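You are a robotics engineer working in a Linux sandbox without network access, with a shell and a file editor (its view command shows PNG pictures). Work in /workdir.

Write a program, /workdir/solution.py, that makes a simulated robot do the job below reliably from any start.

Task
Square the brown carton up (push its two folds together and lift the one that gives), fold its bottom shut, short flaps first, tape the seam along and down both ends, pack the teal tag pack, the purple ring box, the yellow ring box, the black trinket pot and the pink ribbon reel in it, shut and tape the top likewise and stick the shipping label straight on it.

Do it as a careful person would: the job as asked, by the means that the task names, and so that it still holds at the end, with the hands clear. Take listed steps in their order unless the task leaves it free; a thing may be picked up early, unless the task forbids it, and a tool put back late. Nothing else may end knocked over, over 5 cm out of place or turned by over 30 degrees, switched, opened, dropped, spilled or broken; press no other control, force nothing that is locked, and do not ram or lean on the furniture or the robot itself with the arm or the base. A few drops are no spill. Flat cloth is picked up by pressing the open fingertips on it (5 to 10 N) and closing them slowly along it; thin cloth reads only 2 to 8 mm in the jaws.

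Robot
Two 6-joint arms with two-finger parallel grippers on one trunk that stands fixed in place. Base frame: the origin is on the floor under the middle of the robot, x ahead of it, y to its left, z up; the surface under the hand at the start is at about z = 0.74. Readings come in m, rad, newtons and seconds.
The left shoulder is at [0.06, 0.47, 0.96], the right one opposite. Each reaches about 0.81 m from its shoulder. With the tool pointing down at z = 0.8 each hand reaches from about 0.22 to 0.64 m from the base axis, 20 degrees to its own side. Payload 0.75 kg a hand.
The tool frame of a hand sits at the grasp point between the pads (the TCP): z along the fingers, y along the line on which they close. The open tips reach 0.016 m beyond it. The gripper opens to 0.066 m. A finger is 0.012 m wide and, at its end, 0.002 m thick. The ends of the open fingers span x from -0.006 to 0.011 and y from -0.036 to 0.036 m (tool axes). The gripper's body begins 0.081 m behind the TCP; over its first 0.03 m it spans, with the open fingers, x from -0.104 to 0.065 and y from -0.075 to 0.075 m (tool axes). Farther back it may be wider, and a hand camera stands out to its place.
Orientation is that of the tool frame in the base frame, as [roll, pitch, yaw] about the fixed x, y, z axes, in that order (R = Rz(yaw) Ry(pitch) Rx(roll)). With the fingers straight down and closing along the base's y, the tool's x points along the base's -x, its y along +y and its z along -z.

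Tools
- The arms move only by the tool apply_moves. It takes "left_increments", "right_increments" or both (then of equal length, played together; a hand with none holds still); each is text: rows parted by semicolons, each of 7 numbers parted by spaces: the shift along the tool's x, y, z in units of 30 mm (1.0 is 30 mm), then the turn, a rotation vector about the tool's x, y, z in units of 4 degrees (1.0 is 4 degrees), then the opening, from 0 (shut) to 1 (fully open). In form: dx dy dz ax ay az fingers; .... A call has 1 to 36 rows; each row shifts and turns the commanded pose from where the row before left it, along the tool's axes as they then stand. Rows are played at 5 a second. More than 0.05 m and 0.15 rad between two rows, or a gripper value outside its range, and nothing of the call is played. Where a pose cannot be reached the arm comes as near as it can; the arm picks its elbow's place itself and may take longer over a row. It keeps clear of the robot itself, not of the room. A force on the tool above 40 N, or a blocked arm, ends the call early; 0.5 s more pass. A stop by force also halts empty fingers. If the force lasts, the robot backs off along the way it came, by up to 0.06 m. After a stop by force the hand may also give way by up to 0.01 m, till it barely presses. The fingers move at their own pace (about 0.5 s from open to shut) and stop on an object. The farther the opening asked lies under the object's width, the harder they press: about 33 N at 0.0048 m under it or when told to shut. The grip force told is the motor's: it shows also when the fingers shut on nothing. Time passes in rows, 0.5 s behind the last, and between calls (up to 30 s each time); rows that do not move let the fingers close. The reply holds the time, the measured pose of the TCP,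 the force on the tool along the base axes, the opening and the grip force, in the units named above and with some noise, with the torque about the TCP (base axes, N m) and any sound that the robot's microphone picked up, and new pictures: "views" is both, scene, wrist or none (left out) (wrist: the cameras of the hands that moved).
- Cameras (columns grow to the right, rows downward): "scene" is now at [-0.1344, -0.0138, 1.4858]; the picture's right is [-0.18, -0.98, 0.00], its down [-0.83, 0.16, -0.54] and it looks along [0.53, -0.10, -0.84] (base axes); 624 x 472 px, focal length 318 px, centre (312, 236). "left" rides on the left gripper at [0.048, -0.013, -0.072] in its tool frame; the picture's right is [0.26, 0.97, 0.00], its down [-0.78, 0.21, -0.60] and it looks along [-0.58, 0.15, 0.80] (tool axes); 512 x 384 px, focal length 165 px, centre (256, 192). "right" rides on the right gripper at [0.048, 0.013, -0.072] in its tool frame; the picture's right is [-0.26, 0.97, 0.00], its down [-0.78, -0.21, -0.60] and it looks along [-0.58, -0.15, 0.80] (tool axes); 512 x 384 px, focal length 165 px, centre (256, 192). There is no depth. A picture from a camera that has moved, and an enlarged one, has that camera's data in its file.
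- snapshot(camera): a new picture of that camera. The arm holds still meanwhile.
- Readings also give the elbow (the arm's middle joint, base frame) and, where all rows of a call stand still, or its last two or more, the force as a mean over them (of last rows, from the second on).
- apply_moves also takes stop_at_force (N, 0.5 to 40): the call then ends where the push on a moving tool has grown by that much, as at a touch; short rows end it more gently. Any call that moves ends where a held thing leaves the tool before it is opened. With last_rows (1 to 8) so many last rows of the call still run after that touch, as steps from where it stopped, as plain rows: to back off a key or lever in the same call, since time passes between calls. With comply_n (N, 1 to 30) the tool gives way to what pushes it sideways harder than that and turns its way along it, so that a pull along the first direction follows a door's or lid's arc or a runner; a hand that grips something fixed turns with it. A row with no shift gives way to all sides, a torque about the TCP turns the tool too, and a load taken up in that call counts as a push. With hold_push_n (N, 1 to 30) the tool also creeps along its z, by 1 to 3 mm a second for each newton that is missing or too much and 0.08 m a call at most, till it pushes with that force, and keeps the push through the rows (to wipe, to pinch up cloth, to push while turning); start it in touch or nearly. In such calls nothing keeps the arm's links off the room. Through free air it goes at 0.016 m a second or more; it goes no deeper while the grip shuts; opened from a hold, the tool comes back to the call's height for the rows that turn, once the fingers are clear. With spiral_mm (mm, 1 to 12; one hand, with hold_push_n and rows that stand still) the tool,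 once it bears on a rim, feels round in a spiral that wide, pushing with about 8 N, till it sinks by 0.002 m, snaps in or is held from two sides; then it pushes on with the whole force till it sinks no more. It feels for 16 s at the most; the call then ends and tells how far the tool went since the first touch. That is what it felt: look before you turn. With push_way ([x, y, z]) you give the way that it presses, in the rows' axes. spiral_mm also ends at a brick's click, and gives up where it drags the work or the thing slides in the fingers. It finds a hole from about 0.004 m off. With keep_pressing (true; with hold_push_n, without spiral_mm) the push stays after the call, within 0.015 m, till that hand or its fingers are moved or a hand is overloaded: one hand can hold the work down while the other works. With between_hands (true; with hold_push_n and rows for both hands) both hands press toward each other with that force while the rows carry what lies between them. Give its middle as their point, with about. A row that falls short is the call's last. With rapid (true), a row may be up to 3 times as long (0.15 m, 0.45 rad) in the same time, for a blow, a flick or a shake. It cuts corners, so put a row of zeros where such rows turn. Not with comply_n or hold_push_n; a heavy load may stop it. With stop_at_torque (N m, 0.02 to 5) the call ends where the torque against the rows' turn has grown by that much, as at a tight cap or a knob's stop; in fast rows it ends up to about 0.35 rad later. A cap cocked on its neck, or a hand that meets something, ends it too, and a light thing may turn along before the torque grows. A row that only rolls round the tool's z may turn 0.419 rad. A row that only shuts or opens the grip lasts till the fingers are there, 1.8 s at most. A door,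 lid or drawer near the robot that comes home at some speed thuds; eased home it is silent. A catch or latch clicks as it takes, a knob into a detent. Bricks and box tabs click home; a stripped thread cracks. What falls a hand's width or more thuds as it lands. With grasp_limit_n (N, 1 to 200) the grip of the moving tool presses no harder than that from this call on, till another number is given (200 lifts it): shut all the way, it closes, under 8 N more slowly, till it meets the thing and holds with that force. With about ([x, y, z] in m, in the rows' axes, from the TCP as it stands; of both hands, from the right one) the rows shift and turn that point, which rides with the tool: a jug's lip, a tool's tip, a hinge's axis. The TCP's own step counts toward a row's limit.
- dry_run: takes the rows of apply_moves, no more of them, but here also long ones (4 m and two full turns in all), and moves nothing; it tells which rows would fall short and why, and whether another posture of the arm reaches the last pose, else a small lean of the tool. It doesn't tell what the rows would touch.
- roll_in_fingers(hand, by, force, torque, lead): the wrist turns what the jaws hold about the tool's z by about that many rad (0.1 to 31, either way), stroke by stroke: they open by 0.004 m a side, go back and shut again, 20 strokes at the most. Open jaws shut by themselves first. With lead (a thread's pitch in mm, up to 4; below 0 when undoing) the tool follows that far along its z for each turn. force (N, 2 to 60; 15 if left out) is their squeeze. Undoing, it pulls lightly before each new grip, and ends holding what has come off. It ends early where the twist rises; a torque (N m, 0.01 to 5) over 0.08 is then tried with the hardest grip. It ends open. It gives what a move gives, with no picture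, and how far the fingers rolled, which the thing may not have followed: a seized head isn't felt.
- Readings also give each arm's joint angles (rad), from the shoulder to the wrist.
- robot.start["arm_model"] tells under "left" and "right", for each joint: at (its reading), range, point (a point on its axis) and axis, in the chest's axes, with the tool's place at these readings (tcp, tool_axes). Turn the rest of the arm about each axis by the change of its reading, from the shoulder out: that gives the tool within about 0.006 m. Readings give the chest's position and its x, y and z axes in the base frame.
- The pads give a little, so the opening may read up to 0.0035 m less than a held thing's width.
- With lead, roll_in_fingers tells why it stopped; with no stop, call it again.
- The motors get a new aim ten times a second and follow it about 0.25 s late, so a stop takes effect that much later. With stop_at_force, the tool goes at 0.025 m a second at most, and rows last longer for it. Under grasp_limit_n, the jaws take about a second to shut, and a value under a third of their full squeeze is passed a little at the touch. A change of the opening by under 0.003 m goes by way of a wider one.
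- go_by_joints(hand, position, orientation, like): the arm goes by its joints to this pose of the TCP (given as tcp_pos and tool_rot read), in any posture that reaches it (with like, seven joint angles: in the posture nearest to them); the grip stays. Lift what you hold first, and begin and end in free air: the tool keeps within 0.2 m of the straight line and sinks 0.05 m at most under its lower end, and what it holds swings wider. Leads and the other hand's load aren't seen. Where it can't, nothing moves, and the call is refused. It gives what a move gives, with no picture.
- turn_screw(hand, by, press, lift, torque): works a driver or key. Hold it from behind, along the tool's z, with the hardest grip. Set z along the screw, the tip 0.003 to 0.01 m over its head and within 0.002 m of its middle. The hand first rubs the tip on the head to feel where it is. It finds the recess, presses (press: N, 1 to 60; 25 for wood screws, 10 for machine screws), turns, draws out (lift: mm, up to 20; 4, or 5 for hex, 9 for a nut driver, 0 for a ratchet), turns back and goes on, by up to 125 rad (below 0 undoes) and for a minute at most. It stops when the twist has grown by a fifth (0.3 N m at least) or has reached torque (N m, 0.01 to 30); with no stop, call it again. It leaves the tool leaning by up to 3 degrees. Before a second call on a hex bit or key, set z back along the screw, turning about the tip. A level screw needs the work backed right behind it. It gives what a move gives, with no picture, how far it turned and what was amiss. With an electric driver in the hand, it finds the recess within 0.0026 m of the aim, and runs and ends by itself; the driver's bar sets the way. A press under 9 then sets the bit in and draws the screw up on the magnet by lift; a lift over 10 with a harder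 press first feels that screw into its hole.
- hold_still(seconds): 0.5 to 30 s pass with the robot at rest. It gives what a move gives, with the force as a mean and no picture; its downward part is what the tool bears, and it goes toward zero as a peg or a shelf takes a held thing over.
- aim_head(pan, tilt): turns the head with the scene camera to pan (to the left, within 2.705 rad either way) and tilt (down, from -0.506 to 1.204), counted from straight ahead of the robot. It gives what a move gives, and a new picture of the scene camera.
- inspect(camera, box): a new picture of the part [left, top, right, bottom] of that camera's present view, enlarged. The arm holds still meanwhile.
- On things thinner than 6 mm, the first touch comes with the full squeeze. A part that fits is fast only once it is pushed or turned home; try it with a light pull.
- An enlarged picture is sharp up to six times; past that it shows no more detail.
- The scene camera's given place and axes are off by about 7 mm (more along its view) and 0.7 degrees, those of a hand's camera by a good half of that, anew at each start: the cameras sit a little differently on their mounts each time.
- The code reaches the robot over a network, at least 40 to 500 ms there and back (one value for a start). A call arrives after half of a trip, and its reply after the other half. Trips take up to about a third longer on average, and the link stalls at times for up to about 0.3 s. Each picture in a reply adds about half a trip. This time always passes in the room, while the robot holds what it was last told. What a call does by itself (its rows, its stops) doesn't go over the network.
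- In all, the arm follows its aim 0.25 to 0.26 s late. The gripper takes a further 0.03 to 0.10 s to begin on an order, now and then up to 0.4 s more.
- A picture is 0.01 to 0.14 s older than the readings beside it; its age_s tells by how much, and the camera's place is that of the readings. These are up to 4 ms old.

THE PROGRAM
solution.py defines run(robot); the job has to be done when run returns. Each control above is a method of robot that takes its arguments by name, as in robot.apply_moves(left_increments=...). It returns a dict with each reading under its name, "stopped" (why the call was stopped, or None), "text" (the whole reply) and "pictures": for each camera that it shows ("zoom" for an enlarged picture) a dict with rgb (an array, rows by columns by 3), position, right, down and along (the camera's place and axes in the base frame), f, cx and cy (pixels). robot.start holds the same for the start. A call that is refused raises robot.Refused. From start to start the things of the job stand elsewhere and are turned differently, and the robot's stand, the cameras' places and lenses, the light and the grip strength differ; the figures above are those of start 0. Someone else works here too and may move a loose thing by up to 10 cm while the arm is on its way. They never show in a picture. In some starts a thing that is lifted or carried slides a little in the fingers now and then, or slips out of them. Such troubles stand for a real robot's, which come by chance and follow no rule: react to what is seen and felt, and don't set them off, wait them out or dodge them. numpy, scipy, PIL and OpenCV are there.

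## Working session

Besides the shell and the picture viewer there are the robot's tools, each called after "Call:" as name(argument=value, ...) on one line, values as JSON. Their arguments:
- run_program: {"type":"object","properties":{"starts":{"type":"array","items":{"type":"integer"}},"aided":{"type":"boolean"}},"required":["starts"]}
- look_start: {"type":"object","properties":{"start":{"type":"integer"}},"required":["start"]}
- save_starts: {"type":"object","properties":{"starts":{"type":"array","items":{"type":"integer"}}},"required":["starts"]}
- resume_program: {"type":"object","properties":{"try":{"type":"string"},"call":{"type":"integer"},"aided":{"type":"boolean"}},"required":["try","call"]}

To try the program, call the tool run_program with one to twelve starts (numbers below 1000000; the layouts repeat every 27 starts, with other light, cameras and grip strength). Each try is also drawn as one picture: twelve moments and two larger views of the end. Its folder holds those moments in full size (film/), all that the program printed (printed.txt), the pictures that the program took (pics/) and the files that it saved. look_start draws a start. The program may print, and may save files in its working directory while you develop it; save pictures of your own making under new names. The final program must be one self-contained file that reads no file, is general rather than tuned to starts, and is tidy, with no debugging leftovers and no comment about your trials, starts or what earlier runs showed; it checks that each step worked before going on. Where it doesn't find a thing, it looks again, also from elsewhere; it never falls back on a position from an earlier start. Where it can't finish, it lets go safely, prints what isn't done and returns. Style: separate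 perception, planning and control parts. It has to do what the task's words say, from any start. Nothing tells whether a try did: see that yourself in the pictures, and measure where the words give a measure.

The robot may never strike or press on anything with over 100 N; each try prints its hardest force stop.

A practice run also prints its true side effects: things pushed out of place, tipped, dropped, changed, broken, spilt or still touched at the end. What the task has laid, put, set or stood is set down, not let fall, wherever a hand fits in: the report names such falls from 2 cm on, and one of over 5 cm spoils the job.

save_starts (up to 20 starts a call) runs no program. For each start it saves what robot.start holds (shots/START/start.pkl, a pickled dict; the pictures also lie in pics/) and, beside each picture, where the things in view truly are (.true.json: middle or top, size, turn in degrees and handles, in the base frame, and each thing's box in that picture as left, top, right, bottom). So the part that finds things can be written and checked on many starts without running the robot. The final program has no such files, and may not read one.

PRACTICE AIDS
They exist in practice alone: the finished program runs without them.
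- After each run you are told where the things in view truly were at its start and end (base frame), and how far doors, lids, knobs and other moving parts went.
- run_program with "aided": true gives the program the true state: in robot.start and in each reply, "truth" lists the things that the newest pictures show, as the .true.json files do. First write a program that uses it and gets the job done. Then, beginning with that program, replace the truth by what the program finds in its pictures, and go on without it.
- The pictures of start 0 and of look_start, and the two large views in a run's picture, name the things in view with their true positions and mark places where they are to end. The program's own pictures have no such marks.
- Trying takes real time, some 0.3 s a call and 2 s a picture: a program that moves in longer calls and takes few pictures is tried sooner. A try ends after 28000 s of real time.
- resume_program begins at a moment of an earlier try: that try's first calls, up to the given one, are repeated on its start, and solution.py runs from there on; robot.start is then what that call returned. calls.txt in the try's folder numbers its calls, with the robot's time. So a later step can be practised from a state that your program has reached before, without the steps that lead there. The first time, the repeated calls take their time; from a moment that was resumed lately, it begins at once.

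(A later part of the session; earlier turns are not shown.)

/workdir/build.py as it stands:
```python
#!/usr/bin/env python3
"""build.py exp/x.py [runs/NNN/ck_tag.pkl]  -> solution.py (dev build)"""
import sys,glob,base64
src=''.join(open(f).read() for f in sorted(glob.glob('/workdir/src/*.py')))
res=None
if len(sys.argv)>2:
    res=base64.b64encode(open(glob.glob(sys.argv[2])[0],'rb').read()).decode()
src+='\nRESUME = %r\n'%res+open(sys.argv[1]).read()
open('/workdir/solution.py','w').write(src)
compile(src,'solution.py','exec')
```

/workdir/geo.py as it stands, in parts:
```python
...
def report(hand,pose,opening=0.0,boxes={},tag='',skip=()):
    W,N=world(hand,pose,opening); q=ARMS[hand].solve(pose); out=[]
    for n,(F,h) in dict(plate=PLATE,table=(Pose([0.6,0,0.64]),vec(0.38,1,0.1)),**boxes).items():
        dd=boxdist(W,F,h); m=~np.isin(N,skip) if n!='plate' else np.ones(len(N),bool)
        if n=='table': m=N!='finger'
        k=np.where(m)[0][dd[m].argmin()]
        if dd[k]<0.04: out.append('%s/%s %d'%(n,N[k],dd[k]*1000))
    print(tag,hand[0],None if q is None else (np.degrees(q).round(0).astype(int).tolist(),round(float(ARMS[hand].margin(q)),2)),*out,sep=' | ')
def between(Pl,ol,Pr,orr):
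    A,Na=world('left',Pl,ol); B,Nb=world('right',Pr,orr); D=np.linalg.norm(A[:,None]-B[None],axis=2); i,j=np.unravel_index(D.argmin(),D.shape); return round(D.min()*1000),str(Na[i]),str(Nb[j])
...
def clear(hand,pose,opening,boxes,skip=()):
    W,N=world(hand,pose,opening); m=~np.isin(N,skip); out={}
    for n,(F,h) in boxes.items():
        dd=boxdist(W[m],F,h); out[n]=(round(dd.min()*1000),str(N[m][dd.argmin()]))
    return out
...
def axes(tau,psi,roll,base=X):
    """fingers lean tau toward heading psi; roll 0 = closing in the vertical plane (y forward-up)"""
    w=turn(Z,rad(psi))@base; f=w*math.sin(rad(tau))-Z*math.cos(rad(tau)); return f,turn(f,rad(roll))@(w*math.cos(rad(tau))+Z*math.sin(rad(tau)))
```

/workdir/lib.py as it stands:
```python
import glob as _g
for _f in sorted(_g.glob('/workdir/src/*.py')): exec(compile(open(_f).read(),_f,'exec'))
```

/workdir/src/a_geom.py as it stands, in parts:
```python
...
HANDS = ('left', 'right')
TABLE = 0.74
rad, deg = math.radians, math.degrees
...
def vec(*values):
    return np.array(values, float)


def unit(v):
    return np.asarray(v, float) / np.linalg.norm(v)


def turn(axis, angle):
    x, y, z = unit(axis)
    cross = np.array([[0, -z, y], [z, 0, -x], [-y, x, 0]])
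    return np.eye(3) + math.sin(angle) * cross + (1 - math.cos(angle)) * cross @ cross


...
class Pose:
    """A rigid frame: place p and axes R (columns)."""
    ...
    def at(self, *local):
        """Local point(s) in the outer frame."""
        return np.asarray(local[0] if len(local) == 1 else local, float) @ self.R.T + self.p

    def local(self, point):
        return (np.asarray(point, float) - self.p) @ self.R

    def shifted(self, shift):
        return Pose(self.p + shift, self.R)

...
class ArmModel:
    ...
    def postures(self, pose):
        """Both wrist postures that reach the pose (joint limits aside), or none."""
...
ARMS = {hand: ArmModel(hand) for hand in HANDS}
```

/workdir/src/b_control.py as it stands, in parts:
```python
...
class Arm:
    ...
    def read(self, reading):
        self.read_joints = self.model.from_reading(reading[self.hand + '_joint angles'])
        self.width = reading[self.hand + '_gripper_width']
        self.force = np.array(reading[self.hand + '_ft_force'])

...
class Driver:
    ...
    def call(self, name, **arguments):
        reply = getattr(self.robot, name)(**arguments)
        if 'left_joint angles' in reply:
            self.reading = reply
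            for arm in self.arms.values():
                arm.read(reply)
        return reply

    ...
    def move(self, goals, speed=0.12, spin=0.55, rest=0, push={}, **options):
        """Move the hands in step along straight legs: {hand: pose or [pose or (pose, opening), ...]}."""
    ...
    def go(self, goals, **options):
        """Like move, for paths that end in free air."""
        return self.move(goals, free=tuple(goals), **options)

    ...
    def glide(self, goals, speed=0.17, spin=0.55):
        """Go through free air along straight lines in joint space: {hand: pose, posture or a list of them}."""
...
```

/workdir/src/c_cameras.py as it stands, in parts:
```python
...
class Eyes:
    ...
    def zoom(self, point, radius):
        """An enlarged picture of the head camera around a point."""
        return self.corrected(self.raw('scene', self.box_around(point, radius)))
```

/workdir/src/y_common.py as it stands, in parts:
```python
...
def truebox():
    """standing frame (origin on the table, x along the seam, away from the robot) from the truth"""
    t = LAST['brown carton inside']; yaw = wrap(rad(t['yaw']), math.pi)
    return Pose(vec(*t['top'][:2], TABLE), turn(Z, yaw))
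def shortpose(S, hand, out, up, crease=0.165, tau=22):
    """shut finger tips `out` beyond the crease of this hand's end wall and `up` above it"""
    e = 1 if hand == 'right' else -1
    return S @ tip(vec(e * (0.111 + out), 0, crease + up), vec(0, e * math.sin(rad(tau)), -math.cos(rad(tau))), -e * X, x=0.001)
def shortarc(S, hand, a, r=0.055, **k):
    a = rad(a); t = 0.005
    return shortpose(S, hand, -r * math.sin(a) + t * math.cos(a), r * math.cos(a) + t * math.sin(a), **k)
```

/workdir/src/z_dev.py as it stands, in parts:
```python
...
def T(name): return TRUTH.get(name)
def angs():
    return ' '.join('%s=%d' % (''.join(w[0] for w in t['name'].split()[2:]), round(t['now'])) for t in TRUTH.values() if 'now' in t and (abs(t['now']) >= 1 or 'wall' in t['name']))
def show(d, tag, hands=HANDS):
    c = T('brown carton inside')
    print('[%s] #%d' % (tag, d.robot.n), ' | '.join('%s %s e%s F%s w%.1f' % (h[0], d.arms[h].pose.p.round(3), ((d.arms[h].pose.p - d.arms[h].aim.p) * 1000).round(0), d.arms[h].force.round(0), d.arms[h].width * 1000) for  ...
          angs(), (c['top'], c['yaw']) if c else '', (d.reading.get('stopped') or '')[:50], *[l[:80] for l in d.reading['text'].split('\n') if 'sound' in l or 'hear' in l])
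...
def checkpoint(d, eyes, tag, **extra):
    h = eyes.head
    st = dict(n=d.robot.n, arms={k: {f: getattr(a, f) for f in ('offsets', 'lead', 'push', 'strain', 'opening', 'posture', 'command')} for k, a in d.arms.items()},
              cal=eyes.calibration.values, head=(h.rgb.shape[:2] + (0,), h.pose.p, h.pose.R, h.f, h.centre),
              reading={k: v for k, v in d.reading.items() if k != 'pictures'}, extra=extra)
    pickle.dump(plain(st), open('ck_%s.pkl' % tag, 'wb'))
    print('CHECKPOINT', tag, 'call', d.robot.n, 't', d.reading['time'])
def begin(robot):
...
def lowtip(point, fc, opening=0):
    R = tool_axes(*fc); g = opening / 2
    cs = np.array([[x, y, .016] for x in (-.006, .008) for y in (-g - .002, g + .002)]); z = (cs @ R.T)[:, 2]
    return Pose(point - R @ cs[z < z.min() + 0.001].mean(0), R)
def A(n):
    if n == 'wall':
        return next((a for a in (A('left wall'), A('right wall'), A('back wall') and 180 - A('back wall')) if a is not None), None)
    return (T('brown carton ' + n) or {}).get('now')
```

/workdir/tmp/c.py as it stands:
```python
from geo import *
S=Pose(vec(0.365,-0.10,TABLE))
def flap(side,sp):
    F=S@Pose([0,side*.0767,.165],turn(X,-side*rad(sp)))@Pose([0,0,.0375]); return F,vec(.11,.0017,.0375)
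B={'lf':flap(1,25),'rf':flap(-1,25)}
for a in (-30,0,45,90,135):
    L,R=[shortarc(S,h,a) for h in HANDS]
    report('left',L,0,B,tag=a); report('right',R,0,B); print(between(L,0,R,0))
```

```bash
cd /workdir && python3 - <<'E'
s=open('src/y_common.py').read()
s=s.replace("    a = rad(a); t = 0.005\n","    k.setdefault('tau', np.interp(a, (70, 135), (23, 15))); a = rad(a); t = 0.005\n")
open('src/y_common.py','w').write(s)
E
python3 - < tmp/c.py | tail -6; ./build.py exp/e29.py runs/041_start7/ck_back.pkl
```

```text
90 | l | ([-63, 45, 48, -10, 69, 29], 0.35) | lf/cube 15
 | r | ([39, 25, 83, 18, 60, -58], 0.7) | rf/cube 15
(15, 'finger', 'rail')
135 | l | ([-65, 50, 46, -7, 71, 26], 0.27) | lf/cube 8 | rf/d405 37
 | r | ([40, 32, 79, 13, 60, -56], 0.59) | lf/d405 37 | rf/cube 8
(15, 'rail', 'rail')
```

Call:
resume_program(try="041_start7", call=173, aided=true)

```text
start 7: the program crashed; ended at 238 s after 30 calls; force stops 0; side effects: none; picture: runs/042_start7/film.png
truly, at the start (base frame, m): brown carton middle [0.419, -0.052, 0.742], turned -85.0 degrees; teal tag pack middle [0.54, 0.212, 0.76], turned -90.0 degrees; brown carton inside top [0.379, -0.055, 0.818], turned -85.0 degrees; purple ring box middle [0.369, 0.262, 0.768], turned -90.0 degrees; yellow ring box middle [0.369, 0.162, 0.768], turned -90.0 degrees; black trinket pot middle [0.456, 0.262, 0.771], turned -90.0 degrees; pink ribbon reel middle [0.456, 0.162, 0.761], turned -90.0 degrees; shipping label middle [0.66, 0.194, 0.815], turned -89.0 degrees; brown carton left bottom flap middle [0.336, -0.023, 0.748], turned to 0.0 degrees (shut 90.0, open 0.0); brown carton front bottom flap middle [0.335, -0.058, 0.742], turned to 0.0 degrees (shut 90.0, open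 0.0); black work board middle [0.454, 0.212, 0.744], turned -90.0 degrees; brown carton left wall middle [0.416, -0.017, 0.748], turned to 2.0 degrees (shut 90.0, open 0.0); brown carton back bottom flap middle [0.347, -0.208, 0.751], turned to 0.0 degrees (shut 90.0, open 0.0); brown carton back wall middle [0.431, -0.201, 0.751], turned to 178.0 degrees (shut 90.0, open 0.0); brown carton left top flap middle [0.496, -0.01, 0.748], turned to 0.0 degrees (shut 90.0, open 0.0); brown carton front top flap middle [0.502, -0.045, 0.742], turned to 0.0 degrees (shut 90.0, open 0.0)
truly, at the end (base frame, m): brown carton middle [0.373, -0.023, 0.861], turned 176.0 degrees; teal tag pack middle [0.54, 0.212, 0.76], turned -90.0 degrees; brown carton inside top [0.368, -0.1, 0.901], turned 176.0 degrees; purple ring box middle [0.369, 0.262, 0.768], turned -90.0 degrees; yellow ring box middle [0.369, 0.162, 0.768], turned -90.0 degrees; black trinket pot middle [0.456, 0.262, 0.771], turned -90.0 degrees; pink ribbon reel middle [0.456, 0.162, 0.761], turned -90.0 degrees; shipping label middle [0.66, 0.194, 0.815], turned -89.0 degrees; brown carton right bottom flap middle [0.288, -0.095, 0.919], turned to 64.8 degrees (shut 90.0, open 0.0); brown carton left bottom flap middle [0.441, -0.105, 0.917], turned to 68.8 degrees (shut 90.0, open 0.0); brown carton right wall middle [0.253, -0.091, 0.861], turned to 87.9 degrees (shut 90.0, open 0.0); brown carton left wall middle [0.476, -0.109, 0.861], turned to 87.9 degrees (shut 90.0, open 0.0); brown carton front bottom flap middle [0.375, -0.004, 0.94], turned to -30.8 degrees (shut 90.0, open 0.0); brown carton back bottom flap middle [0.355, -0.196, 0.94], turned to -31.4 degrees (shut 90.0, open 0.0); brown carton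 back wall middle [0.357, -0.176, 0.861], turned to 92.1 degrees (shut 90.0, open 0.0); brown carton left top flap middle [0.477, -0.109, 0.782], turned to -1.2 degrees (shut 90.0, open 0.0)
truly, parts that move: brown carton left bottom flap turns from 90 (shut) to 0 (open) degrees: 0 at the start, -13.1 to 130.8 on the way, 68.8 at the end; brown carton front bottom flap turns from 90 (shut) to 0 (open) degrees: 0 at the start, -63.6 to 0.2 on the way, -30.8 at the end; brown carton left wall turns from 90 (shut) to 0 (open) degrees: 2 at the start, 2 to 135 on the way, 87.9 at the end; brown carton back bottom flap turns from 90 (shut) to 0 (open) degrees: 0 at the start, -64.9 to 0 on the way, -31.4 at the end; brown carton back wall turns from 90 (shut) to 0 (open) degrees: 178 at the start, 45 to 178 on the way, 92.1 at the end; brown carton left top flap turns from 90 (shut) to 0 (open) degrees: 0 at the start, -1.3 to 0 on the way, -1.2 at the end; brown carton front top flap turns from 90 (shut) to 0 (open) degrees: 0 at the start, 0 to 1.7 on the way, 0.4 at the end; brown carton right bottom flap turns from 90 (shut) to 0 (open) degrees: -0 at the start, -0 to 122.9 on the way, 64.8 at the end
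1 bbf=-32 ltf=-1 ([0.362, -0.101, 0.901], -179.0) 
CHECKPOINT ready call 185 t 216.6
60 46.3 36.0 82.9 [-6.  5.  2.] [7. 3. 3.] {'name': 'brown carton inside', 'top': [0.373, -0.108, 0.901], 'size': [0.208, 0.138], 'yaw': 177.0}
90 78.9 71.4 83.5 [-4.  5.  3.] [1. 0. 5.] {'name': 'brown carton inside', 'top': [0.372, -0.104, 0.901], 'size': [0.208, 0.138], 'yaw': 177.0}
rest 39.5 35.5 84.3 [ 4. -8.  0.] [-4. -4. -2.] {'name': 'brown carton inside', 'top': [0.373, -0.103, 0.901], 'size': [0.208, 0.138], 'yaw': 176.0}
110 98.4 92.7 87.4 [-2.  8.  4.] [-2. -4.  4.] {'name': 'brown carton inside', 'top': [0.371, -0.1, 0.901], 'size': [0.208, 0.138], 'yaw': 177.0}
rest 50.1 47.5 87.4 [ 1. -4. -1.] [-4. -2. -1.] {'name': 'brown carton inside', 'top': [0.37, -0.101, 0.901], 'size': [0.208, 0.138], 'yaw': 176.0}
125 116.5 109.3 87.4 [-2.  4.  3.] [-3. -3.  3.] {'name': 'brown carton inside', 'top': [0.37, -0.1, 0.901], 'size': [0.208, 0.138], 'yaw': 176.0}
rest 61.3 57.4 88.1 [ 5. -6. -0.] [-0.  1. -2.] {'name': 'brown carton inside', 'top': [0.368, -0.101, 0.901], 'size': [0.208, 0.138], 'yaw': 176.0}
138 130.0 122.6 87.7 [1. 0. 4.] [-6. -4.  2.] {'name': 'brown carton inside', 'top': [0.369, -0.1, 0.901], 'size': [0.208, 0.138], 'yaw': 176.0}
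rest 68.9 64.9 87.9 [ 4. -7.  0.] [-1.  0. -3.] {'name': 'brown carton inside', 'top': [0.368, -0.1, 0.901], 'size': [0.208, 0.138], 'yaw': 176.0}
Traceback (most recent call last):
  File "solution.py", line 747, in run
    d.go({h:shortpose(S,h,-0.04,0.13) for h in HANDS}); show(d,'done')
    ~~~~^^^^^^^^^^^^^^^^^^^^^^^^^^^^^^^^^^^^^^^^^^^^^^
  File "solution.py", line 318, in go
    return self.move(goals, free=tuple(goals), **options)
           ~~~~~~~~~^^^^^^^^^^^^^^^^^^^^^^^^^^^^^^^^^^^^^
  File "solution.py", line 313, in move
    paths[hand] = [(q, opening, push.get(hand, np.zeros(3))) for q, opening in zip(self.arms[hand].plan(poses), openings)]
                                                                                   ~~~~~~~~~~~~~~~~~~~~^^^^^^^
  File "solution.py", line 227, in plan
    raise Trouble('the %s hand cannot reach %s %s' % (self.hand, pose, q))
<run_path>.Trouble: the left hand cannot reach Pose([ 0.2909 -0.0972  1.0502], z=[ 0.007 -0.375 -0.927], y=[ 1.     0.017 -0.   ]) None
```

```bash
cd /workdir
cat >> src/y_common.py <<'E'
def longaxes(S, hand):
    return axes(45, -45, -90, S.R[:, 0]) if hand == 'left' else axes(50, 90, -90, S.R[:, 0])
def longarc(S, hand, a, x=0.0, r=0.052, crease=0.165):
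    e = 1 if hand == 'left' else -1; a = rad(a); t = 0.004
    return lowtip(S.at(x, e * (0.0755 - r * math.sin(a) + t * math.cos(a)), crease + r * math.cos(a) + t * math.sin(a)), longaxes(S, hand))
E
cat > exp/e30.py <<'E'
def run(robot):
    d,eyes,st=begin(robot)
    S=st['S']
    def arc(*angles,**k): d.move({h:[shortarc(S,h,a) for a in angles] for h in HANDS},speed=0.08,**k)
    def say(tag): print(tag,angs(),d.left.force.round(),d.right.force.round(),[T('brown carton inside')[k] for k in ('top','yaw')])
    arc(0,20,40,60,80,100,120); say(120); arc(100,80,60,40); say('rest')
    d.go({h:shortpose(S,h,-0.01,0.10,tau=30) for h in HANDS}); show(d,'done')
    S=truebox()
    out={h:longarc(S,h,-40).shifted((0.035 if h=='left' else -0.035)*S.R[:,1]) for h in HANDS}
    d.glide({h:[out[h].shifted(0.08*Z),out[h]] for h in HANDS}); d.go(out); show(d,'out')
    checkpoint(d,eyes,'out',S=S)
    def larc(*angles,**k): d.move({h:[longarc(S,h,a,(-0.05 if h=='left' else 0.04)*np.interp(a,(55,90),(0,1))) for a in angles] for h in HANDS},speed=0.06,**k)
    for a in ((-30,-10),(10,),(25,),(40,),(55,),(70,),(82,),(90,)):
        larc(*a); say(a)
    larc(90,push={h:-6*Z for h in HANDS}); say('push')
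    eyes.zoom(S.at(0,0,0.16),0.16)
    checkpoint(d,eyes,'long',S=S)
E
./build.py exp/e30.py runs/042_start7/ck_ready.pkl
cat > tmp/c.py <<'E'
from geo import *
S=Pose(vec(0.365,-0.10,TABLE))
B={'box':(S@Pose([0,0,.0825]),vec(.113,.078,.0825))}
for a in (-40,0,45,70,90):
    L,R=[longarc(S,h,a,(-0.05 if h=='left' else 0.04)*np.interp(a,(55,90),(0,1))) for h in HANDS]
    report('left',L,0,B,tag=a,skip=('finger',)); report('right',R,0,B,skip=('finger',)); print(between(L,0,R,0))
for h in HANDS:
    report(h,longarc(S,h,-40).shifted((0.035 if h=='left' else -0.035)*Y+0.08*Z)); report(h,shortpose(S,h,-0.01,0.10,tau=30))
E
python3 - < tmp/c.py
```

```text
-40 | l | ([-60, 16, 101, 29, 22, -39], 0.87)
 | r | ([18, 3, 122, 61, 56, -109], 0.87)
(201, 'd405', 'd405')
0 | l | ([-63, 19, 92, 27, 28, -37], 0.8)
 | r | ([23, 3, 118, 61, 54, -103], 0.94)
(136, 'd405', 'd405')
45 | l | ([-65, 26, 83, 28, 30, -39], 0.68)
 | r | ([29, 7, 116, 63, 49, -101], 0.98)
(60, 'd405', 'd405')
70 | l | ([-68, 28, 83, 33, 30, -46], 0.65)
 | r | ([29, 12, 112, 64, 48, -103], 0.93)
(40, 'd405', 'd405')
90 | l | ([-71, 29, 87, 40, 29, -56], 0.64) | box/cube 32
 | r | ([28, 18, 108, 65, 48, -105], 0.83)
(70, 'd405', 'd405')
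 | l | ([-58, 5, 99, 17, 33, -23], 1.05)
 | l | ([-66, 31, 58, -13, 64, 27], 0.6)
 | r | ([12, -6, 115, 53, 69, -98], 0.89)
 | r | ([33, 26, 67, 26, 72, -62], 0.69)
```

Call:
resume_program(try="042_start7", call=185, aided=true)

```text
start 7: the program ran to its end; ended at 249 s after 29 calls; force stops 2, the hardest at 41 N; side effects: carton back bottom is still touched; carton front bottom is still touched; picture: runs/043_start7/film.png
truly, at the start (base frame, m): brown carton middle [0.419, -0.052, 0.742], turned -85.0 degrees; teal tag pack middle [0.54, 0.212, 0.76], turned -90.0 degrees; brown carton inside top [0.379, -0.055, 0.818], turned -85.0 degrees; purple ring box middle [0.369, 0.262, 0.768], turned -90.0 degrees; yellow ring box middle [0.369, 0.162, 0.768], turned -90.0 degrees; black trinket pot middle [0.456, 0.262, 0.771], turned -90.0 degrees; pink ribbon reel middle [0.456, 0.162, 0.761], turned -90.0 degrees; shipping label middle [0.66, 0.194, 0.815], turned -89.0 degrees; brown carton left bottom flap middle [0.336, -0.023, 0.748], turned to 0.0 degrees (shut 90.0, open 0.0); brown carton front bottom flap middle [0.335, -0.058, 0.742], turned to 0.0 degrees (shut 90.0, open 0.0); black work board middle [0.454, 0.212, 0.744], turned -90.0 degrees; brown carton left wall middle [0.416, -0.017, 0.748], turned to 2.0 degrees (shut 90.0, open 0.0); brown carton back bottom flap middle [0.347, -0.208, 0.751], turned to 0.0 degrees (shut 90.0, open 0.0); brown carton back wall middle [0.431, -0.201, 0.751], turned to 178.0 degrees (shut 90.0, open 0.0); brown carton left top flap middle [0.496, -0.01, 0.748], turned to 0.0 degrees (shut 90.0, open 0.0); brown carton front top flap middle [0.502, -0.045, 0.742], turned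 to 0.0 degrees (shut 90.0, open 0.0)
truly, at the end (base frame, m): brown carton middle [0.449, 0.004, 0.861], turned 166.0 degrees; teal tag pack middle [0.54, 0.212, 0.76], turned -90.0 degrees; brown carton inside top [0.431, -0.07, 0.901], turned 166.0 degrees; purple ring box middle [0.369, 0.262, 0.768], turned -90.0 degrees; yellow ring box middle [0.369, 0.162, 0.768], turned -90.0 degrees; black trinket pot middle [0.456, 0.262, 0.771], turned -90.0 degrees; pink ribbon reel middle [0.456, 0.162, 0.761], turned -90.0 degrees; shipping label middle [0.66, 0.194, 0.815], turned -89.0 degrees; brown carton front bottom flap middle [0.448, 0.001, 0.945], turned to 4.5 degrees (shut 90.0, open 0.0); brown carton back bottom flap middle [0.412, -0.145, 0.945], turned to 0.2 degrees (shut 90.0, open 0.0); brown carton back wall middle [0.412, -0.145, 0.861], turned to 90.2 degrees (shut 90.0, open 0.0); brown carton left bottom flap middle [0.508, -0.09, 0.925], turned to 56.0 degrees (shut 90.0, open 0.0); brown carton right bottom flap middle [0.352, -0.051, 0.925], turned to 55.0 degrees (shut 90.0, open 0.0); brown carton left wall middle [0.539, -0.098, 0.861], turned to 89.8 degrees (shut 90.0, open 0.0); brown carton back top flap middle [0.412, -0.145, 0.778], turned to 0.2 degrees (shut 90.0, open 0.0); brown carton right wall middle [0.322, -0.043, 0.861], turned to 89.8 degrees (shut 90.0, open 0.0)
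truly, parts that move: brown carton left bottom flap turns from 90 (shut) to 0 (open) degrees: 0 at the start, -13.1 to 109.1 on the way, 56 at the end; brown carton front bottom flap turns from 90 (shut) to 0 (open) degrees: 0 at the start, -63.6 to 4.7 on the way, 4.5 at the end; brown carton left wall turns from 90 (shut) to 0 (open) degrees: 2 at the start, 2 to 89.9 on the way, 89.8 at the end; brown carton back bottom flap turns from 90 (shut) to 0 (open) degrees: 0 at the start, -64.9 to 4.7 on the way, 0.2 at the end; brown carton back wall turns from 90 (shut) to 0 (open) degrees: 178 at the start, 90.1 to 178 on the way, 90.2 at the end; brown carton left top flap turns from 90 (shut) to 0 (open) degrees: 0 at the start, -1.3 to 0 on the way, -1.2 at the end; brown carton front top flap turns from 90 (shut) to 0 (open) degrees: 0 at the start, 0 to 2 on the way, 2 at the end; brown carton right bottom flap turns from 90 (shut) to 0 (open) degrees: -0 at the start, -0 to 106.6 on the way, 55 at the end
120 rbf=106 lbf=109 rw=88 lw=88 bw=92 fbf=-31 bbf=-31 ltf=-1 [-4.  6.  3.] [-4. -5.  3.] [[0.372, -0.104, 0.901], 177.0]
rest rbf=55 lbf=56 rw=88 lw=88 fbf=-31 bbf=-31 bw=92 [ 4. -6.  1.] [-5. -2. -1.] [[0.371, -0.103, 0.901], 177.0]
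[done] #191 l [ 0.262 -0.096  1.021] e[ 1. -0.  1.] F[ 3. -7.  2.] w0.0 | r [ 0.463 -0.109  1.02 ] e[-0. -1.  0.] F[-4. -2. -2.] w0.1 lbf=56 rbf=55 fbf=-31 lw=88 rw=88 bbf=-31 bw=92 ltf=-1 ([0.371, -0.103, 0.901], 177.0) 
[out] #195 l [0.376 0.049 0.959] e[ 0.  0. -0.] F[-1.  3. -0.] w0.0 | r [ 0.364 -0.257  0.959] e[0. 0. 0.] F[-3.  0. -0.] w0.1 fbf=-31 bbf=-31 bw=92 lbf=56 rbf=55 ftf=2 lw=88 ([0.371, -0.103, 0.901], 177.0) 
CHECKPOINT out call 195 t 229.1
(-30, -10) bbf=-8 fbf=-6 bw=97 lbf=56 rbf=55 lw=83 rw=83 [-1.  8.  0.] [-5. -4. -1.] [[0.376, -0.102, 0.902], 178.0]
(10,) fbf=5 bbf=4 bw=90 lbf=56 rbf=55 lw=90 rw=90 [-3. 14.  2.] [ -4. -11.   0.] [[0.374, -0.099, 0.901], 170.0]
(25,) fbf=5 bbf=5 bw=90 lbf=56 rbf=55 lw=90 rw=90 [-2. 22.  5.] [ -7. -19.   5.] [[0.387, -0.098, 0.901], 167.0]
(40,) fbf=5 bbf=5 bw=90 lbf=56 rbf=55 lw=90 rw=90 [-2. 30.  8.] [-10. -27.  12.] [[0.403, -0.094, 0.901], 163.0]
(55,) fbf=5 bbf=4 bw=90 lbf=56 rbf=55 lw=90 rw=90 btf=1 [ 2. -2.  0.] [ 0. -1.  1.] [[0.414, -0.089, 0.901], 158.0]
(70,) fbf=4 bbf=4 bw=90 lbf=56 rbf=55 lw=90 rw=90 btf=-1 [ 0. -1.  0.] [ 2. -1.  2.] [[0.422, -0.082, 0.901], 161.0]
(82,) fbf=4 bbf=4 bw=90 lbf=56 rbf=55 lw=90 rw=90 btf=-1 [0. 1. 0.] [ 0. -1.  1.] [[0.426, -0.075, 0.901], 163.0]
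(90,) fbf=4 bbf=4 bw=91 lbf=56 rbf=55 lw=89 rw=89 btf=-1 [0. 0. 0.] [ 3. -2.  1.] [[0.431, -0.071, 0.901], 165.0]
push fbf=5 bw=90 lbf=56 rbf=55 lw=90 rw=90 [1. 1. 1.] [ 1. -2. -0.] [[0.43, -0.071, 0.901], 166.0]
CHECKPOINT long call 214 t 248.6
```

```bash
cd /workdir
cat > exp/e31.py <<'E'
def run(robot):
    d,eyes,st=begin(robot)
    S=st['S']
    def arc(*angles,r=0.055,**k): d.move({h:[shortarc(S,h,a,r) for a in angles] for h in HANDS},speed=0.08,**k)
    def say(tag): print(tag,A('left bottom flap'),A('right bottom flap'),d.left.force.round(),d.right.force.round(),d.reading['time'])
    arc(0,20,40,60,80,100,110); say(110); arc(90,70,50,35); say('rest')
    arc(60,80,100,110); say(110); d.call('hold_still',seconds=10); say('held 10'); arc(90,70,50,35); say('rest')
    arc(60,80,100,110); say(110); d.call('hold_still',seconds=30); say('held 30'); arc(90,70,50,35); say('rest')
    arc(60,80,100,120,135,145,r=0.05); say(145); arc(153,r=0.05); say(153); arc(135,110,90,70,50,r=0.05); say('rest')
E
./build.py exp/e31.py runs/042_start7/ck_ready.pkl
```

```text
(no output)
```

Call:
resume_program(try="042_start7", call=185, aided=true)

```text
start 7: the program ran to its end; ended at 281 s after 20 calls; force stops 0; side effects: none; picture: runs/044_start7/film.png
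truly, at the start (base frame, m): brown carton middle [0.419, -0.052, 0.742], turned -85.0 degrees; teal tag pack middle [0.54, 0.212, 0.76], turned -90.0 degrees; brown carton inside top [0.379, -0.055, 0.818], turned -85.0 degrees; purple ring box middle [0.369, 0.262, 0.768], turned -90.0 degrees; yellow ring box middle [0.369, 0.162, 0.768], turned -90.0 degrees; black trinket pot middle [0.456, 0.262, 0.771], turned -90.0 degrees; pink ribbon reel middle [0.456, 0.162, 0.761], turned -90.0 degrees; shipping label middle [0.66, 0.194, 0.815], turned -89.0 degrees; brown carton left bottom flap middle [0.336, -0.023, 0.748], turned to 0.0 degrees (shut 90.0, open 0.0); brown carton front bottom flap middle [0.335, -0.058, 0.742], turned to 0.0 degrees (shut 90.0, open 0.0); black work board middle [0.454, 0.212, 0.744], turned -90.0 degrees; brown carton left wall middle [0.416, -0.017, 0.748], turned to 2.0 degrees (shut 90.0, open 0.0); brown carton back bottom flap middle [0.347, -0.208, 0.751], turned to 0.0 degrees (shut 90.0, open 0.0); brown carton back wall middle [0.431, -0.201, 0.751], turned to 178.0 degrees (shut 90.0, open 0.0); brown carton left top flap middle [0.496, -0.01, 0.748], turned to 0.0 degrees (shut 90.0, open 0.0); brown carton front top flap middle [0.502, -0.045, 0.742], turned to 0.0 degrees (shut 90.0, open 0.0)
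truly, at the end (base frame, m): brown carton middle [0.372, -0.027, 0.861], turned 176.0 degrees; teal tag pack middle [0.54, 0.212, 0.76], turned -90.0 degrees; brown carton inside top [0.367, -0.104, 0.901], turned 176.0 degrees; purple ring box middle [0.369, 0.262, 0.768], turned -90.0 degrees; yellow ring box middle [0.369, 0.162, 0.768], turned -90.0 degrees; black trinket pot middle [0.456, 0.262, 0.771], turned -90.0 degrees; pink ribbon reel middle [0.456, 0.162, 0.761], turned -90.0 degrees; shipping label middle [0.66, 0.194, 0.815], turned -89.0 degrees; brown carton right bottom flap middle [0.288, -0.1, 0.916], turned to 71.1 degrees (shut 90.0, open 0.0); brown carton left bottom flap middle [0.438, -0.107, 0.912], turned to 76.4 degrees (shut 90.0, open 0.0); brown carton left wall middle [0.475, -0.111, 0.861], turned to 87.5 degrees (shut 90.0, open 0.0); brown carton right wall middle [0.252, -0.096, 0.861], turned to 87.5 degrees (shut 90.0, open 0.0); brown carton front bottom flap middle [0.373, -0.008, 0.94], turned to -30.7 degrees (shut 90.0, open 0.0); brown carton back bottom flap middle [0.354, -0.2, 0.94], turned to -31.3 degrees (shut 90.0, open 0.0); brown carton back wall middle [0.355, -0.18, 0.861], turned to 92.5 degrees (shut 90.0, open 0.0); brown carton left top flap middle [0.476, -0.111, 0.782], turned to -1.2 degrees (shut 90.0, open 0.0)
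truly, parts that move: brown carton left bottom flap turns from 90 (shut) to 0 (open) degrees: 0 at the start, -13.1 to 141.9 on the way, 76.4 at the end; brown carton front bottom flap turns from 90 (shut) to 0 (open) degrees: 0 at the start, -30.8 to 0 on the way, -30.7 at the end; brown carton left wall turns from 90 (shut) to 0 (open) degrees: 2 at the start, 2 to 89.6 on the way, 87.5 at the end; brown carton back bottom flap turns from 90 (shut) to 0 (open) degrees: 0 at the start, -31.5 to 0 on the way, -31.3 at the end; brown carton back wall turns from 90 (shut) to 0 (open) degrees: 178 at the start, 91.6 to 178 on the way, 92.5 at the end; brown carton left top flap turns from 90 (shut) to 0 (open) degrees: 0 at the start, -1.3 to 0 on the way, -1.2 at the end; brown carton front top flap turns from 90 (shut) to 0 (open) degrees: 0 at the start, 0 to 0 on the way, 0 at the end; brown carton right bottom flap turns from 90 (shut) to 0 (open) degrees: -0 at the start, -0 to 134.8 on the way, 71.1 at the end
110 98.9 93.6 [-3.  4.  3.] [-3. -4.  3.] 219.9
rest 50.5 47.8 [ 4. -7.  2.] [-5. -3. -1.] 222.4
110 101.5 94.6 [-3.  6.  2.] [-4. -4.  2.] 224.8
held 10 101.7 94.7 [-1.  5.  3.] [-4. -4.  3.] 235.6
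rest 60.3 55.8 [ 3. -7.  1.] [-5. -3. -1.] 238.0
110 102.2 94.7 [-2.  7.  2.] [-6. -4.  2.] 240.4
held 30 102.2 96.4 [-0.  2.  3.] [-3. -3.  2.] 271.2
rest 60.8 57.2 [ 4. -8.  2.] [-5. -4. -1.] 273.6
145 135.0 124.6 [ 4. -7.  2.] [-6. -3.  2.] 276.6
153 141.5 134.6 [ 4. -7.  2.] [-7. -3.  2.] 277.9
rest 76.4 71.1 [ 1. -0. -2.] [-4. -3. -1.] 280.7
```

```bash
cd /workdir
cat >> src/y_common.py <<'E'
def bridge(S, up, crease=0.165, roll=25, yaw=0, x=0.0, y=0.01):
    """right hand with its finger tips on the far short flap and the end of its rail on the near one"""
    a = vec(0.008, 0, 0.016); b = vec(0.022, 0.075, -0.081); along = unit(a - b)
    across = unit(-X + along * along[0]); local = np.column_stack([along, across, np.cross(along, across)])
    R = turn(Z, rad(yaw)) @ turn(X, rad(roll)) @ local.T
    return S @ Pose(vec(x, y, crease + up) - R @ (a + b) / 2, R)
E
cat > tmp/c.py <<'E'
from geo import *
for hc in (0.165,0.091):
  S=Pose(vec(0.365,-0.10,TABLE))
  def flap(side,sp):
    F=S@Pose([0,side*.0767,hc],turn(X,-side*rad(sp)))@Pose([0,0,.0375]); return F,vec(.11,.0017,.0375)
  for roll,yaw,y in ((15,0,0),(25,0,0),(25,0,-0.01),(20,-10,-0.005),(20,10,-0.005),(32,0,0)):
    R=bridge(S,-0.004,hc,roll,yaw,y=y)
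    print(roll,yaw,y,R,S.local(R.at(0.008,0,0.016)).round(3),S.local(R.at(0.022,0.075,-0.081)).round(3))
    report('right',R,0,{'rf':flap(-1,31)})
    print('   left flap',[ (a,*clear('right',R,0,{'lf':flap(1,-a)})['lf']) for a in (-30,-10,10,30,45,60)])
    print('   L',[between(lowtip(S.at(0.04,0.0755-0.055*math.sin(rad(a))+.004,hc+0.055*math.cos(rad(a))),axes(50,-75,-90)),0,R,0) for a in (0,45)])
E
python3 - < tmp/c.py
```

```text
15 0 0 Pose([ 0.415  -0.0935  0.9129], z=[ 0.786  0.072 -0.614], y=[-0.608  0.272 -0.746]) [0.062 0.    0.161] [-0.062  0.     0.161]
 | r | ([61, 23, 104, -70, 44, 35], 0.74) | rf/cube 29
   left flap [(-30, 13, 'd405'), (-10, -1, 'd405'), (10, 5, 'd405'), (30, 1, 'motor'), (45, -1, 'finger'), (60, -2, 'rail')]
   L [(10, 'rail', 'd405'), (4, 'rail', 'd405')]
25 0 0 Pose([ 0.415  -0.0956  0.9138], z=[ 0.786  0.177 -0.592], y=[-0.608  0.397 -0.688]) [0.062 0.    0.161] [-0.062  0.     0.161]
 | r | ([60, 20, 109, -79, 37, 50], 0.79) | rf/cube 21
   left flap [(-30, 33, 'rail'), (-10, 18, 'd405'), (10, 6, 'd405'), (30, 6, 'motor'), (45, -1, 'finger'), (60, -1, 'rail')]
   L [(13, 'finger', 'd405'), (2, 'rail', 'd405')]
25 0 -0.01 Pose([ 0.415  -0.1056  0.9138], z=[ 0.786  0.177 -0.592], y=[-0.608  0.397 -0.688]) [ 0.062 -0.01   0.161] [-0.062 -0.01   0.161]
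 | r | ([59, 19, 111, -81, 36, 51], 0.81) | rf/cube 13
   left flap [(-30, 39, 'd405'), (-10, 21, 'd405'), (10, 12, 'd405'), (30, 16, 'motor'), (45, 7, 'finger'), (60, -1, 'rail')]
   L [(20, 'finger', 'd405'), (3, 'rail', 'd405')]
20 -10 -0.005 Pose([ 0.4152 -0.1083  0.9134], z=[ 0.796 -0.014 -0.605], y=[-0.54   0.436 -0.72 ]) [ 0.061 -0.016  0.161] [-0.061  0.006  0.161]
 | r | ([62, 23, 103, -69, 49, 44], 0.74) | rf/cube 25
   left flap [(-30, 25, 'd405'), (-10, 9, 'd405'), (10, 0, 'd405'), (30, -1, 'motor'), (45, -1, 'rail'), (60, 0, 'finger')]
   L [(7, 'finger', 'd405'), (3, 'finger', 'd405')]
20 10 -0.005 Pose([ 0.4133 -0.0909  0.9134], z=[ 0.752  0.259 -0.605], y=[-0.657  0.225 -0.72 ]) [0.061 0.006 0.161] [-0.061 -0.016  0.161]
 | r | ([58, 19, 111, -81, 31, 42], 0.81) | rf/cube 17
   left flap [(-30, 27, 'd405'), (-10, 11, 'd405'), (10, 7, 'd405'), (30, 11, 'motor'), (45, 1, 'finger'), (60, 1, 'finger')]
   L [(21, 'rail', 'd405'), (4, 'rail', 'd405')]
32 0 0 Pose([ 0.415  -0.0972  0.9143], z=[ 0.786  0.248 -0.566], y=[-0.608  0.478 -0.634]) [0.062 0.    0.161] [-0.062 -0.     0.161]
 | r | ([59, 19, 112, -88, 33, 64], 0.81) | rf/cube 13
   left flap [(-30, 37, 'rail'), (-10, 31, 'd405'), (10, 18, 'd405'), (30, 16, 'motor'), (45, 2, 'finger'), (60, -2, 'rail')]
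   L [(25, 'rail', 'd405'), (4, 'rail', 'd405')]
15 0 0 Pose([ 0.415  -0.0935  0.8389], z=[ 0.786  0.072 -0.614], y=[-0.608  0.272 -0.746]) [0.062 0.    0.087] [-0.062  0.     0.087]
 | r | ([61, 32, 105, -82, 41, 51], 0.58) | rf/cube 29
   left flap [(-30, 13, 'd405'), (-10, -1, 'd405'), (10, 5, 'd405'), (30, 1, 'motor'), (45, -1, 'finger'), (60, -2, 'rail')]
   L [(10, 'rail', 'd405'), (4, 'rail', 'd405')]
25 0 0 Pose([ 0.415  -0.0956  0.8398], z=[ 0.786  0.177 -0.592], y=[-0.608  0.397 -0.688]) [0.062 0.    0.087] [-0.062  0.     0.087]
 | r | ([60, 30, 110, 85, -36, -110], 0.62) | rf/cube 21
   left flap [(-30, 33, 'rail'), (-10, 18, 'd405'), (10, 6, 'd405'), (30, 6, 'motor'), (45, -1, 'finger'), (60, -1, 'rail')]
   L [(13, 'finger', 'd405'), (2, 'rail', 'd405')]
25 0 -0.01 Pose([ 0.415  -0.1056  0.8398], z=[ 0.786  0.177 -0.592], y=[-0.608  0.397 -0.688]) [ 0.062 -0.01   0.087] [-0.062 -0.01   0.087]
 | r | ([59, 29, 113, 83, -36, -108], 0.63) | rf/cube 13
   left flap [(-30, 39, 'd405'), (-10, 21, 'd405'), (10, 12, 'd405'), (30, 16, 'motor'), (45, 7, 'finger'), (60, -1, 'rail')]
   L [(20, 'finger', 'd405'), (3, 'rail', 'd405')]
20 -10 -0.005 Pose([ 0.4152 -0.1083  0.8394], z=[ 0.796 -0.014 -0.605], y=[-0.54   0.436 -0.72 ]) [ 0.061 -0.016  0.087] [-0.061  0.006  0.087]
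 | r | ([62, 32, 105, -79, 46, 59], 0.57) | rf/cube 25
   left flap [(-30, 25, 'd405'), (-10, 9, 'd405'), (10, 0, 'd405'), (30, -1, 'motor'), (45, -1, 'rail'), (60, 0, 'finger')]
   L [(7, 'finger', 'd405'), (3, 'finger', 'd405')]
20 10 -0.005 Pose([ 0.4133 -0.0909  0.8394], z=[ 0.752  0.259 -0.605], y=[-0.657  0.225 -0.72 ]) [0.061 0.006 0.087] [-0.061 -0.016  0.087]
 | r | ([58, 29, 112, 79, -31, -115], 0.64) | rf/cube 17
   left flap [(-30, 27, 'd405'), (-10, 11, 'd405'), (10, 7, 'd405'), (30, 11, 'motor'), (45, 1, 'finger'), (60, 1, 'finger')]
   L [(21, 'rail', 'd405'), (4, 'rail', 'd405')]
32 0 0 Pose([ 0.415  -0.0972  0.8403], z=[ 0.786  0.248 -0.566], y=[-0.608  0.478 -0.634]) [0.062 0.    0.087] [-0.062 -0.     0.087]
 | r | ([59, 29, 114, 74, -34, -95], 0.63) | rf/cube 13
   left flap [(-30, 37, 'rail'), (-10, 31, 'd405'), (10, 18, 'd405'), (30, 16, 'motor'), (45, 2, 'finger'), (60, -2, 'rail')]
   L [(25, 'rail', 'd405'), (4, 'rail', 'd405')]
```

```bash
cd /workdir && cat >> src/y_common.py <<'E'
def post(hand, P): return max(ARMS[hand].postures(P), key=lambda q: q[4])
def startarc(S, a, x=0.06, r=0.055, crease=0.165, k=0.0):
    a = rad(a); t = 0.004
    return lowtip(S.at(x, 0.0755 - r * math.sin(a) + t * math.cos(a), crease + r * math.cos(a) + t * math.sin(a)), axes(60 - 15 * k, -95 + 50 * k, -90, S.R[:, 0]))
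E
cat > tmp/c.py <<'E'
from geo import *
for hc in (0.165,0.091):
  S=Pose(vec(0.365,-0.10,TABLE))
  for a in (-40,0,30,45):
    L=startarc(S,a,crease=hc); report('left',L); print([between(L,0,bridge(S,up,hc,30,0,y=-0.006),0) for up in (-0.004,0.03,0.08)])
  print([np.degrees(post('right',bridge(S,up,hc,30,0,y=-0.006))).round() for up in (-0.004,0.05,0.12)])
E
python3 - < tmp/c.py
cat > exp/e32.py <<'E'
def run(robot):
    d,eyes,st=begin(robot)
    S=st['S']
    def arc(*angles,**k): d.move({h:[shortarc(S,h,a) for a in angles] for h in HANDS},speed=0.08,**k)
    def say(tag): print(tag,angs(),d.left.force.round(),d.right.force.round(),[LAST['brown carton inside'][k] for k in ('top','yaw')])
    arc(0,20,40,60,80,100,115,127); d.call('hold_still',seconds=4); say(127); arc(105,85,65,45); say('rest')
    d.go({h:shortpose(S,h,-0.01,0.10,tau=30) for h in HANDS}); show(d,'done')
    S=truebox()
    def B(up): return bridge(S,up,0.165,30,0,y=-0.006)
    out=startarc(S,-40).shifted(0.035*S.R[:,1])
    d.glide({'left':[out.shifted(0.08*Z),out],'right':post('right',B(0.13))})
    d.go({'left':out,'right':B(0.05)}); show(d,'over')
    checkpoint(d,eyes,'over',S=S)
    for up in (0.02,0.008,-0.004): d.move({'right':B(up)},speed=0.05); say(up)
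    eyes.zoom(S.at(0,0,0.16),0.16)
    for a in ((-30,-10),(10,),(30,),(48,)):
        d.move({'left':[startarc(S,b) for b in a]},speed=0.06); say(a)
    checkpoint(d,eyes,'held',S=S)
    d.move({'right':B(0.03)},speed=0.06); say('R up')
    d.move({'right':B(0.10),'left':[startarc(S,60),startarc(S,75),startarc(S,90)]},speed=0.06); say('L down')
    eyes.zoom(S.at(0,0,0.16),0.16)
    checkpoint(d,eyes,'first',S=S)
E
./build.py exp/e32.py runs/042_start7/ck_ready.pkl
```

```text
 | l | ([-36, 30, 87, -71, 52, 101], 0.62)
[(86, 'finger', 'd405'), (92, 'd405', 'd405'), (84, 'd405', 'd405')]
 | l | ([-39, 32, 79, -68, 51, 94], 0.58)
[(60, 'finger', 'd405'), (62, 'rail', 'd405'), (57, 'd405', 'd405')]
 | l | ([-41, 36, 73, -66, 49, 90], 0.51)
[(37, 'rail', 'd405'), (38, 'rail', 'd405'), (41, 'd405', 'd405')]
 | l | ([-42, 38, 71, -66, 49, 89], 0.47)
[(24, 'rail', 'd405'), (27, 'finger', 'finger'), (40, 'finger', 'finger')]
[array([ 58.,  18., 113., -86.,  33.,  60.]), array([ 58.,  12., 109., -73.,  35.,  44.]), array([ 58.,   7., 102., -58.,  40.,  25.])]
 | l | ([-36, 37, 90, -79, 49, 114], 0.49)
[(86, 'finger', 'd405'), (92, 'd405', 'd405'), (84, 'd405', 'd405')]
 | l | ([-39, 39, 83, -76, 48, 107], 0.47)
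[(60, 'finger', 'd405'), (62, 'rail', 'd405'), (57, 'd405', 'd405')]
 | l | ([-41, 42, 77, -75, 46, 103], 0.4)
[(37, 'rail', 'd405'), (38, 'rail', 'd405'), (41, 'd405', 'd405')]
 | l | ([-42, 45, 74, -75, 45, 102], 0.36)
[(24, 'rail', 'd405'), (27, 'finger', 'finger'), (40, 'finger', 'finger')]
[array([  58.,   29.,  114., -104.,   35.,   82.]), array([ 58.,  21., 113., -91.,  33.,  67.]), array([ 58.,  13., 110., -74.,  35.,  45.])]
```

Call:
resume_program(try="042_start7", call=185, aided=true)

```text
start 7: the program ran to its end; ended at 252 s after 31 calls; force stops 0; side effects: none; picture: runs/045_start7/film.png
truly, at the start (base frame, m): brown carton middle [0.419, -0.052, 0.742], turned -85.0 degrees; teal tag pack middle [0.54, 0.212, 0.76], turned -90.0 degrees; brown carton inside top [0.379, -0.055, 0.818], turned -85.0 degrees; purple ring box middle [0.369, 0.262, 0.768], turned -90.0 degrees; yellow ring box middle [0.369, 0.162, 0.768], turned -90.0 degrees; black trinket pot middle [0.456, 0.262, 0.771], turned -90.0 degrees; pink ribbon reel middle [0.456, 0.162, 0.761], turned -90.0 degrees; shipping label middle [0.66, 0.194, 0.815], turned -89.0 degrees; brown carton left bottom flap middle [0.336, -0.023, 0.748], turned to 0.0 degrees (shut 90.0, open 0.0); brown carton front bottom flap middle [0.335, -0.058, 0.742], turned to 0.0 degrees (shut 90.0, open 0.0); black work board middle [0.454, 0.212, 0.744], turned -90.0 degrees; brown carton left wall middle [0.416, -0.017, 0.748], turned to 2.0 degrees (shut 90.0, open 0.0); brown carton back bottom flap middle [0.347, -0.208, 0.751], turned to 0.0 degrees (shut 90.0, open 0.0); brown carton back wall middle [0.431, -0.201, 0.751], turned to 178.0 degrees (shut 90.0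, open 0.0); brown carton left top flap middle [0.496, -0.01, 0.748], turned to 0.0 degrees (shut 90.0, open 0.0); brown carton front top flap middle [0.502, -0.045, 0.742], turned to 0.0 degrees (shut 90.0, open 0.0)
truly, at the end (base frame, m): brown carton middle [0.4, -0.086, 0.861], turned 150.0 degrees; teal tag pack middle [0.54, 0.212, 0.76], turned -90.0 degrees; brown carton inside top [0.362, -0.153, 0.901], turned 150.0 degrees; purple ring box middle [0.369, 0.262, 0.768], turned -90.0 degrees; yellow ring box middle [0.369, 0.162, 0.768], turned -90.0 degrees; black trinket pot middle [0.456, 0.262, 0.771], turned -90.0 degrees; pink ribbon reel middle [0.456, 0.162, 0.761], turned -90.0 degrees; shipping label middle [0.66, 0.194, 0.815], turned -89.0 degrees; brown carton front bottom flap middle [0.407, -0.074, 0.943], turned to -21.5 degrees (shut 90.0, open 0.0); brown carton left bottom flap middle [0.428, -0.191, 0.918], turned to 67.2 degrees (shut 90.0, open 0.0); brown carton right bottom flap middle [0.295, -0.114, 0.919], turned to 66.4 degrees (shut 90.0, open 0.0); brown carton left wall middle [0.459, -0.209, 0.861], turned to 90.0 degrees (shut 90.0, open 0.0); brown carton front top flap middle [0.4, -0.086, 0.778], turned to -0.3 degrees (shut 90.0, open 0.0); brown carton right wall middle [0.265, -0.097, 0.861], turned to 90.0 degrees (shut 90.0, open 0.0); brown carton back bottom flap middle [0.314, -0.236, 0.94], turned to -31.2 degrees (shut 90.0, open 0.0); brown carton back wall middle [0.324, -0.219, 0.861], turned to 90.0 degrees (shut 90.0, open 0.0)
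truly, parts that move: brown carton left bottom flap turns from 90 (shut) to 0 (open) degrees: 0 at the start, -13.1 to 115.6 on the way, 67.2 at the end; brown carton front bottom flap turns from 90 (shut) to 0 (open) degrees: 0 at the start, -30.8 to 0 on the way, -21.5 at the end; brown carton left wall turns from 90 (shut) to 0 (open) degrees: 2 at the start, 2 to 92.4 on the way, 90 at the end; brown carton back bottom flap turns from 90 (shut) to 0 (open) degrees: 0 at the start, -31.5 to 0 on the way, -31.2 at the end; brown carton back wall turns from 90 (shut) to 0 (open) degrees: 178 at the start, 87.6 to 178 on the way, 90 at the end; brown carton left top flap turns from 90 (shut) to 0 (open) degrees: 0 at the start, -1.3 to 0 on the way, -1.2 at the end; brown carton front top flap turns from 90 (shut) to 0 (open) degrees: 0 at the start, -0.3 to 2 on the way, -0.3 at the end; brown carton right bottom flap turns from 90 (shut) to 0 (open) degrees: -0 at the start, -0 to 114.1 on the way, 66.4 at the end
127 rbf=114 lbf=116 rw=88 lw=88 bw=92 fbf=-31 bbf=-31 ltf=-1 [-1.  5.  4.] [-3. -2.  3.] [[0.372, -0.102, 0.901], 177.0]
rest rbf=66 lbf=67 rw=88 lw=88 fbf=-31 bbf=-31 bw=92 [ 3. -7.  0.] [-3. -3. -1.] [[0.371, -0.103, 0.901], 177.0]
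[done] #192 l [ 0.263 -0.096  1.021] e[ 1. -0.  1.] F[ 3. -6.  2.] w0.0 | r [ 0.463 -0.108  1.021] e[-0. -1.  1.] F[-6. -2. -1.] w0.1 lbf=67 rbf=66 fbf=-31 rw=88 lw=88 bbf=-31 bw=92 ([0.371, -0.103, 0.901], 177.0) 
[over] #196 l [0.438 0.052 0.958] e[-1. -0. -1.] F[-1.  1.  0.] w0.0 | r [ 0.421 -0.107  0.969] e[0. 0. 0.] F[-0.  1.  2.] w0.1 lbf=67 fbf=-31 bbf=-31 lw=88 rbf=66 bw=92 ltf=-1 rw=88 ([0.371, -0.103, 0.901], 177.0) 
CHECKPOINT over call 196 t 235.1
0.02 lbf=69 fbf=-31 lw=88 bbf=-31 bw=92 rbf=71 ltf=-1 rw=88 [-1.  0.  0.] [-0.  1.  3.] [[0.371, -0.103, 0.901], 177.0]
0.008 lbf=77 fbf=-31 lw=88 bbf=-31 bw=92 rbf=80 ltf=-1 ftf=2 [0. 1. 0.] [-0.  1.  4.] [[0.371, -0.103, 0.901], 177.0]
-0.004 lbf=89 lw=88 fbf=-31 bw=92 bbf=-31 rbf=90 ltf=-1 ftf=2 [0. 0. 0.] [-1.  0.  5.] [[0.371, -0.103, 0.901], 177.0]
(-30, -10) lbf=90 fbf=-17 lw=92 bw=88 bbf=-31 rbf=91 ltf=-1 ftf=1 [-4.  5.  0.] [0. 0. 5.] [[0.365, -0.111, 0.901], 173.0]
(10,) lbf=90 fbf=-13 lw=92 bw=88 bbf=-31 rbf=91 ltf=-1 ftf=1 [-4.  5.  1.] [ 0. -2.  4.] [[0.365, -0.117, 0.901], 169.0]
(30,) lbf=91 fbf=-9 lw=92 rbf=91 bw=88 bbf=-31 ltf=-1 [-4.  7.  1.] [-1. -1.  4.] [[0.363, -0.124, 0.901], 165.0]
(48,) lbf=91 fbf=-11 lw=92 rbf=91 bw=88 bbf=-31 ltf=-1 [-3.  6.  2.] [ 0. -1.  3.] [[0.358, -0.133, 0.901], 160.0]
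CHECKPOINT held call 211 t 246.7
R up fbf=-20 lbf=67 lw=92 rbf=66 bbf=-31 bw=88 rw=92 [-4.  6. -1.] [-0.  0. -2.] [[0.357, -0.144, 0.901], 154.0]
L down fbf=-22 lbf=67 rbf=66 lw=90 rw=90 bbf=-31 bw=90 [-5.  4.  0.] [-0. -0. -3.] [[0.362, -0.153, 0.901], 150.0]
CHECKPOINT first call 216 t 251.3
```

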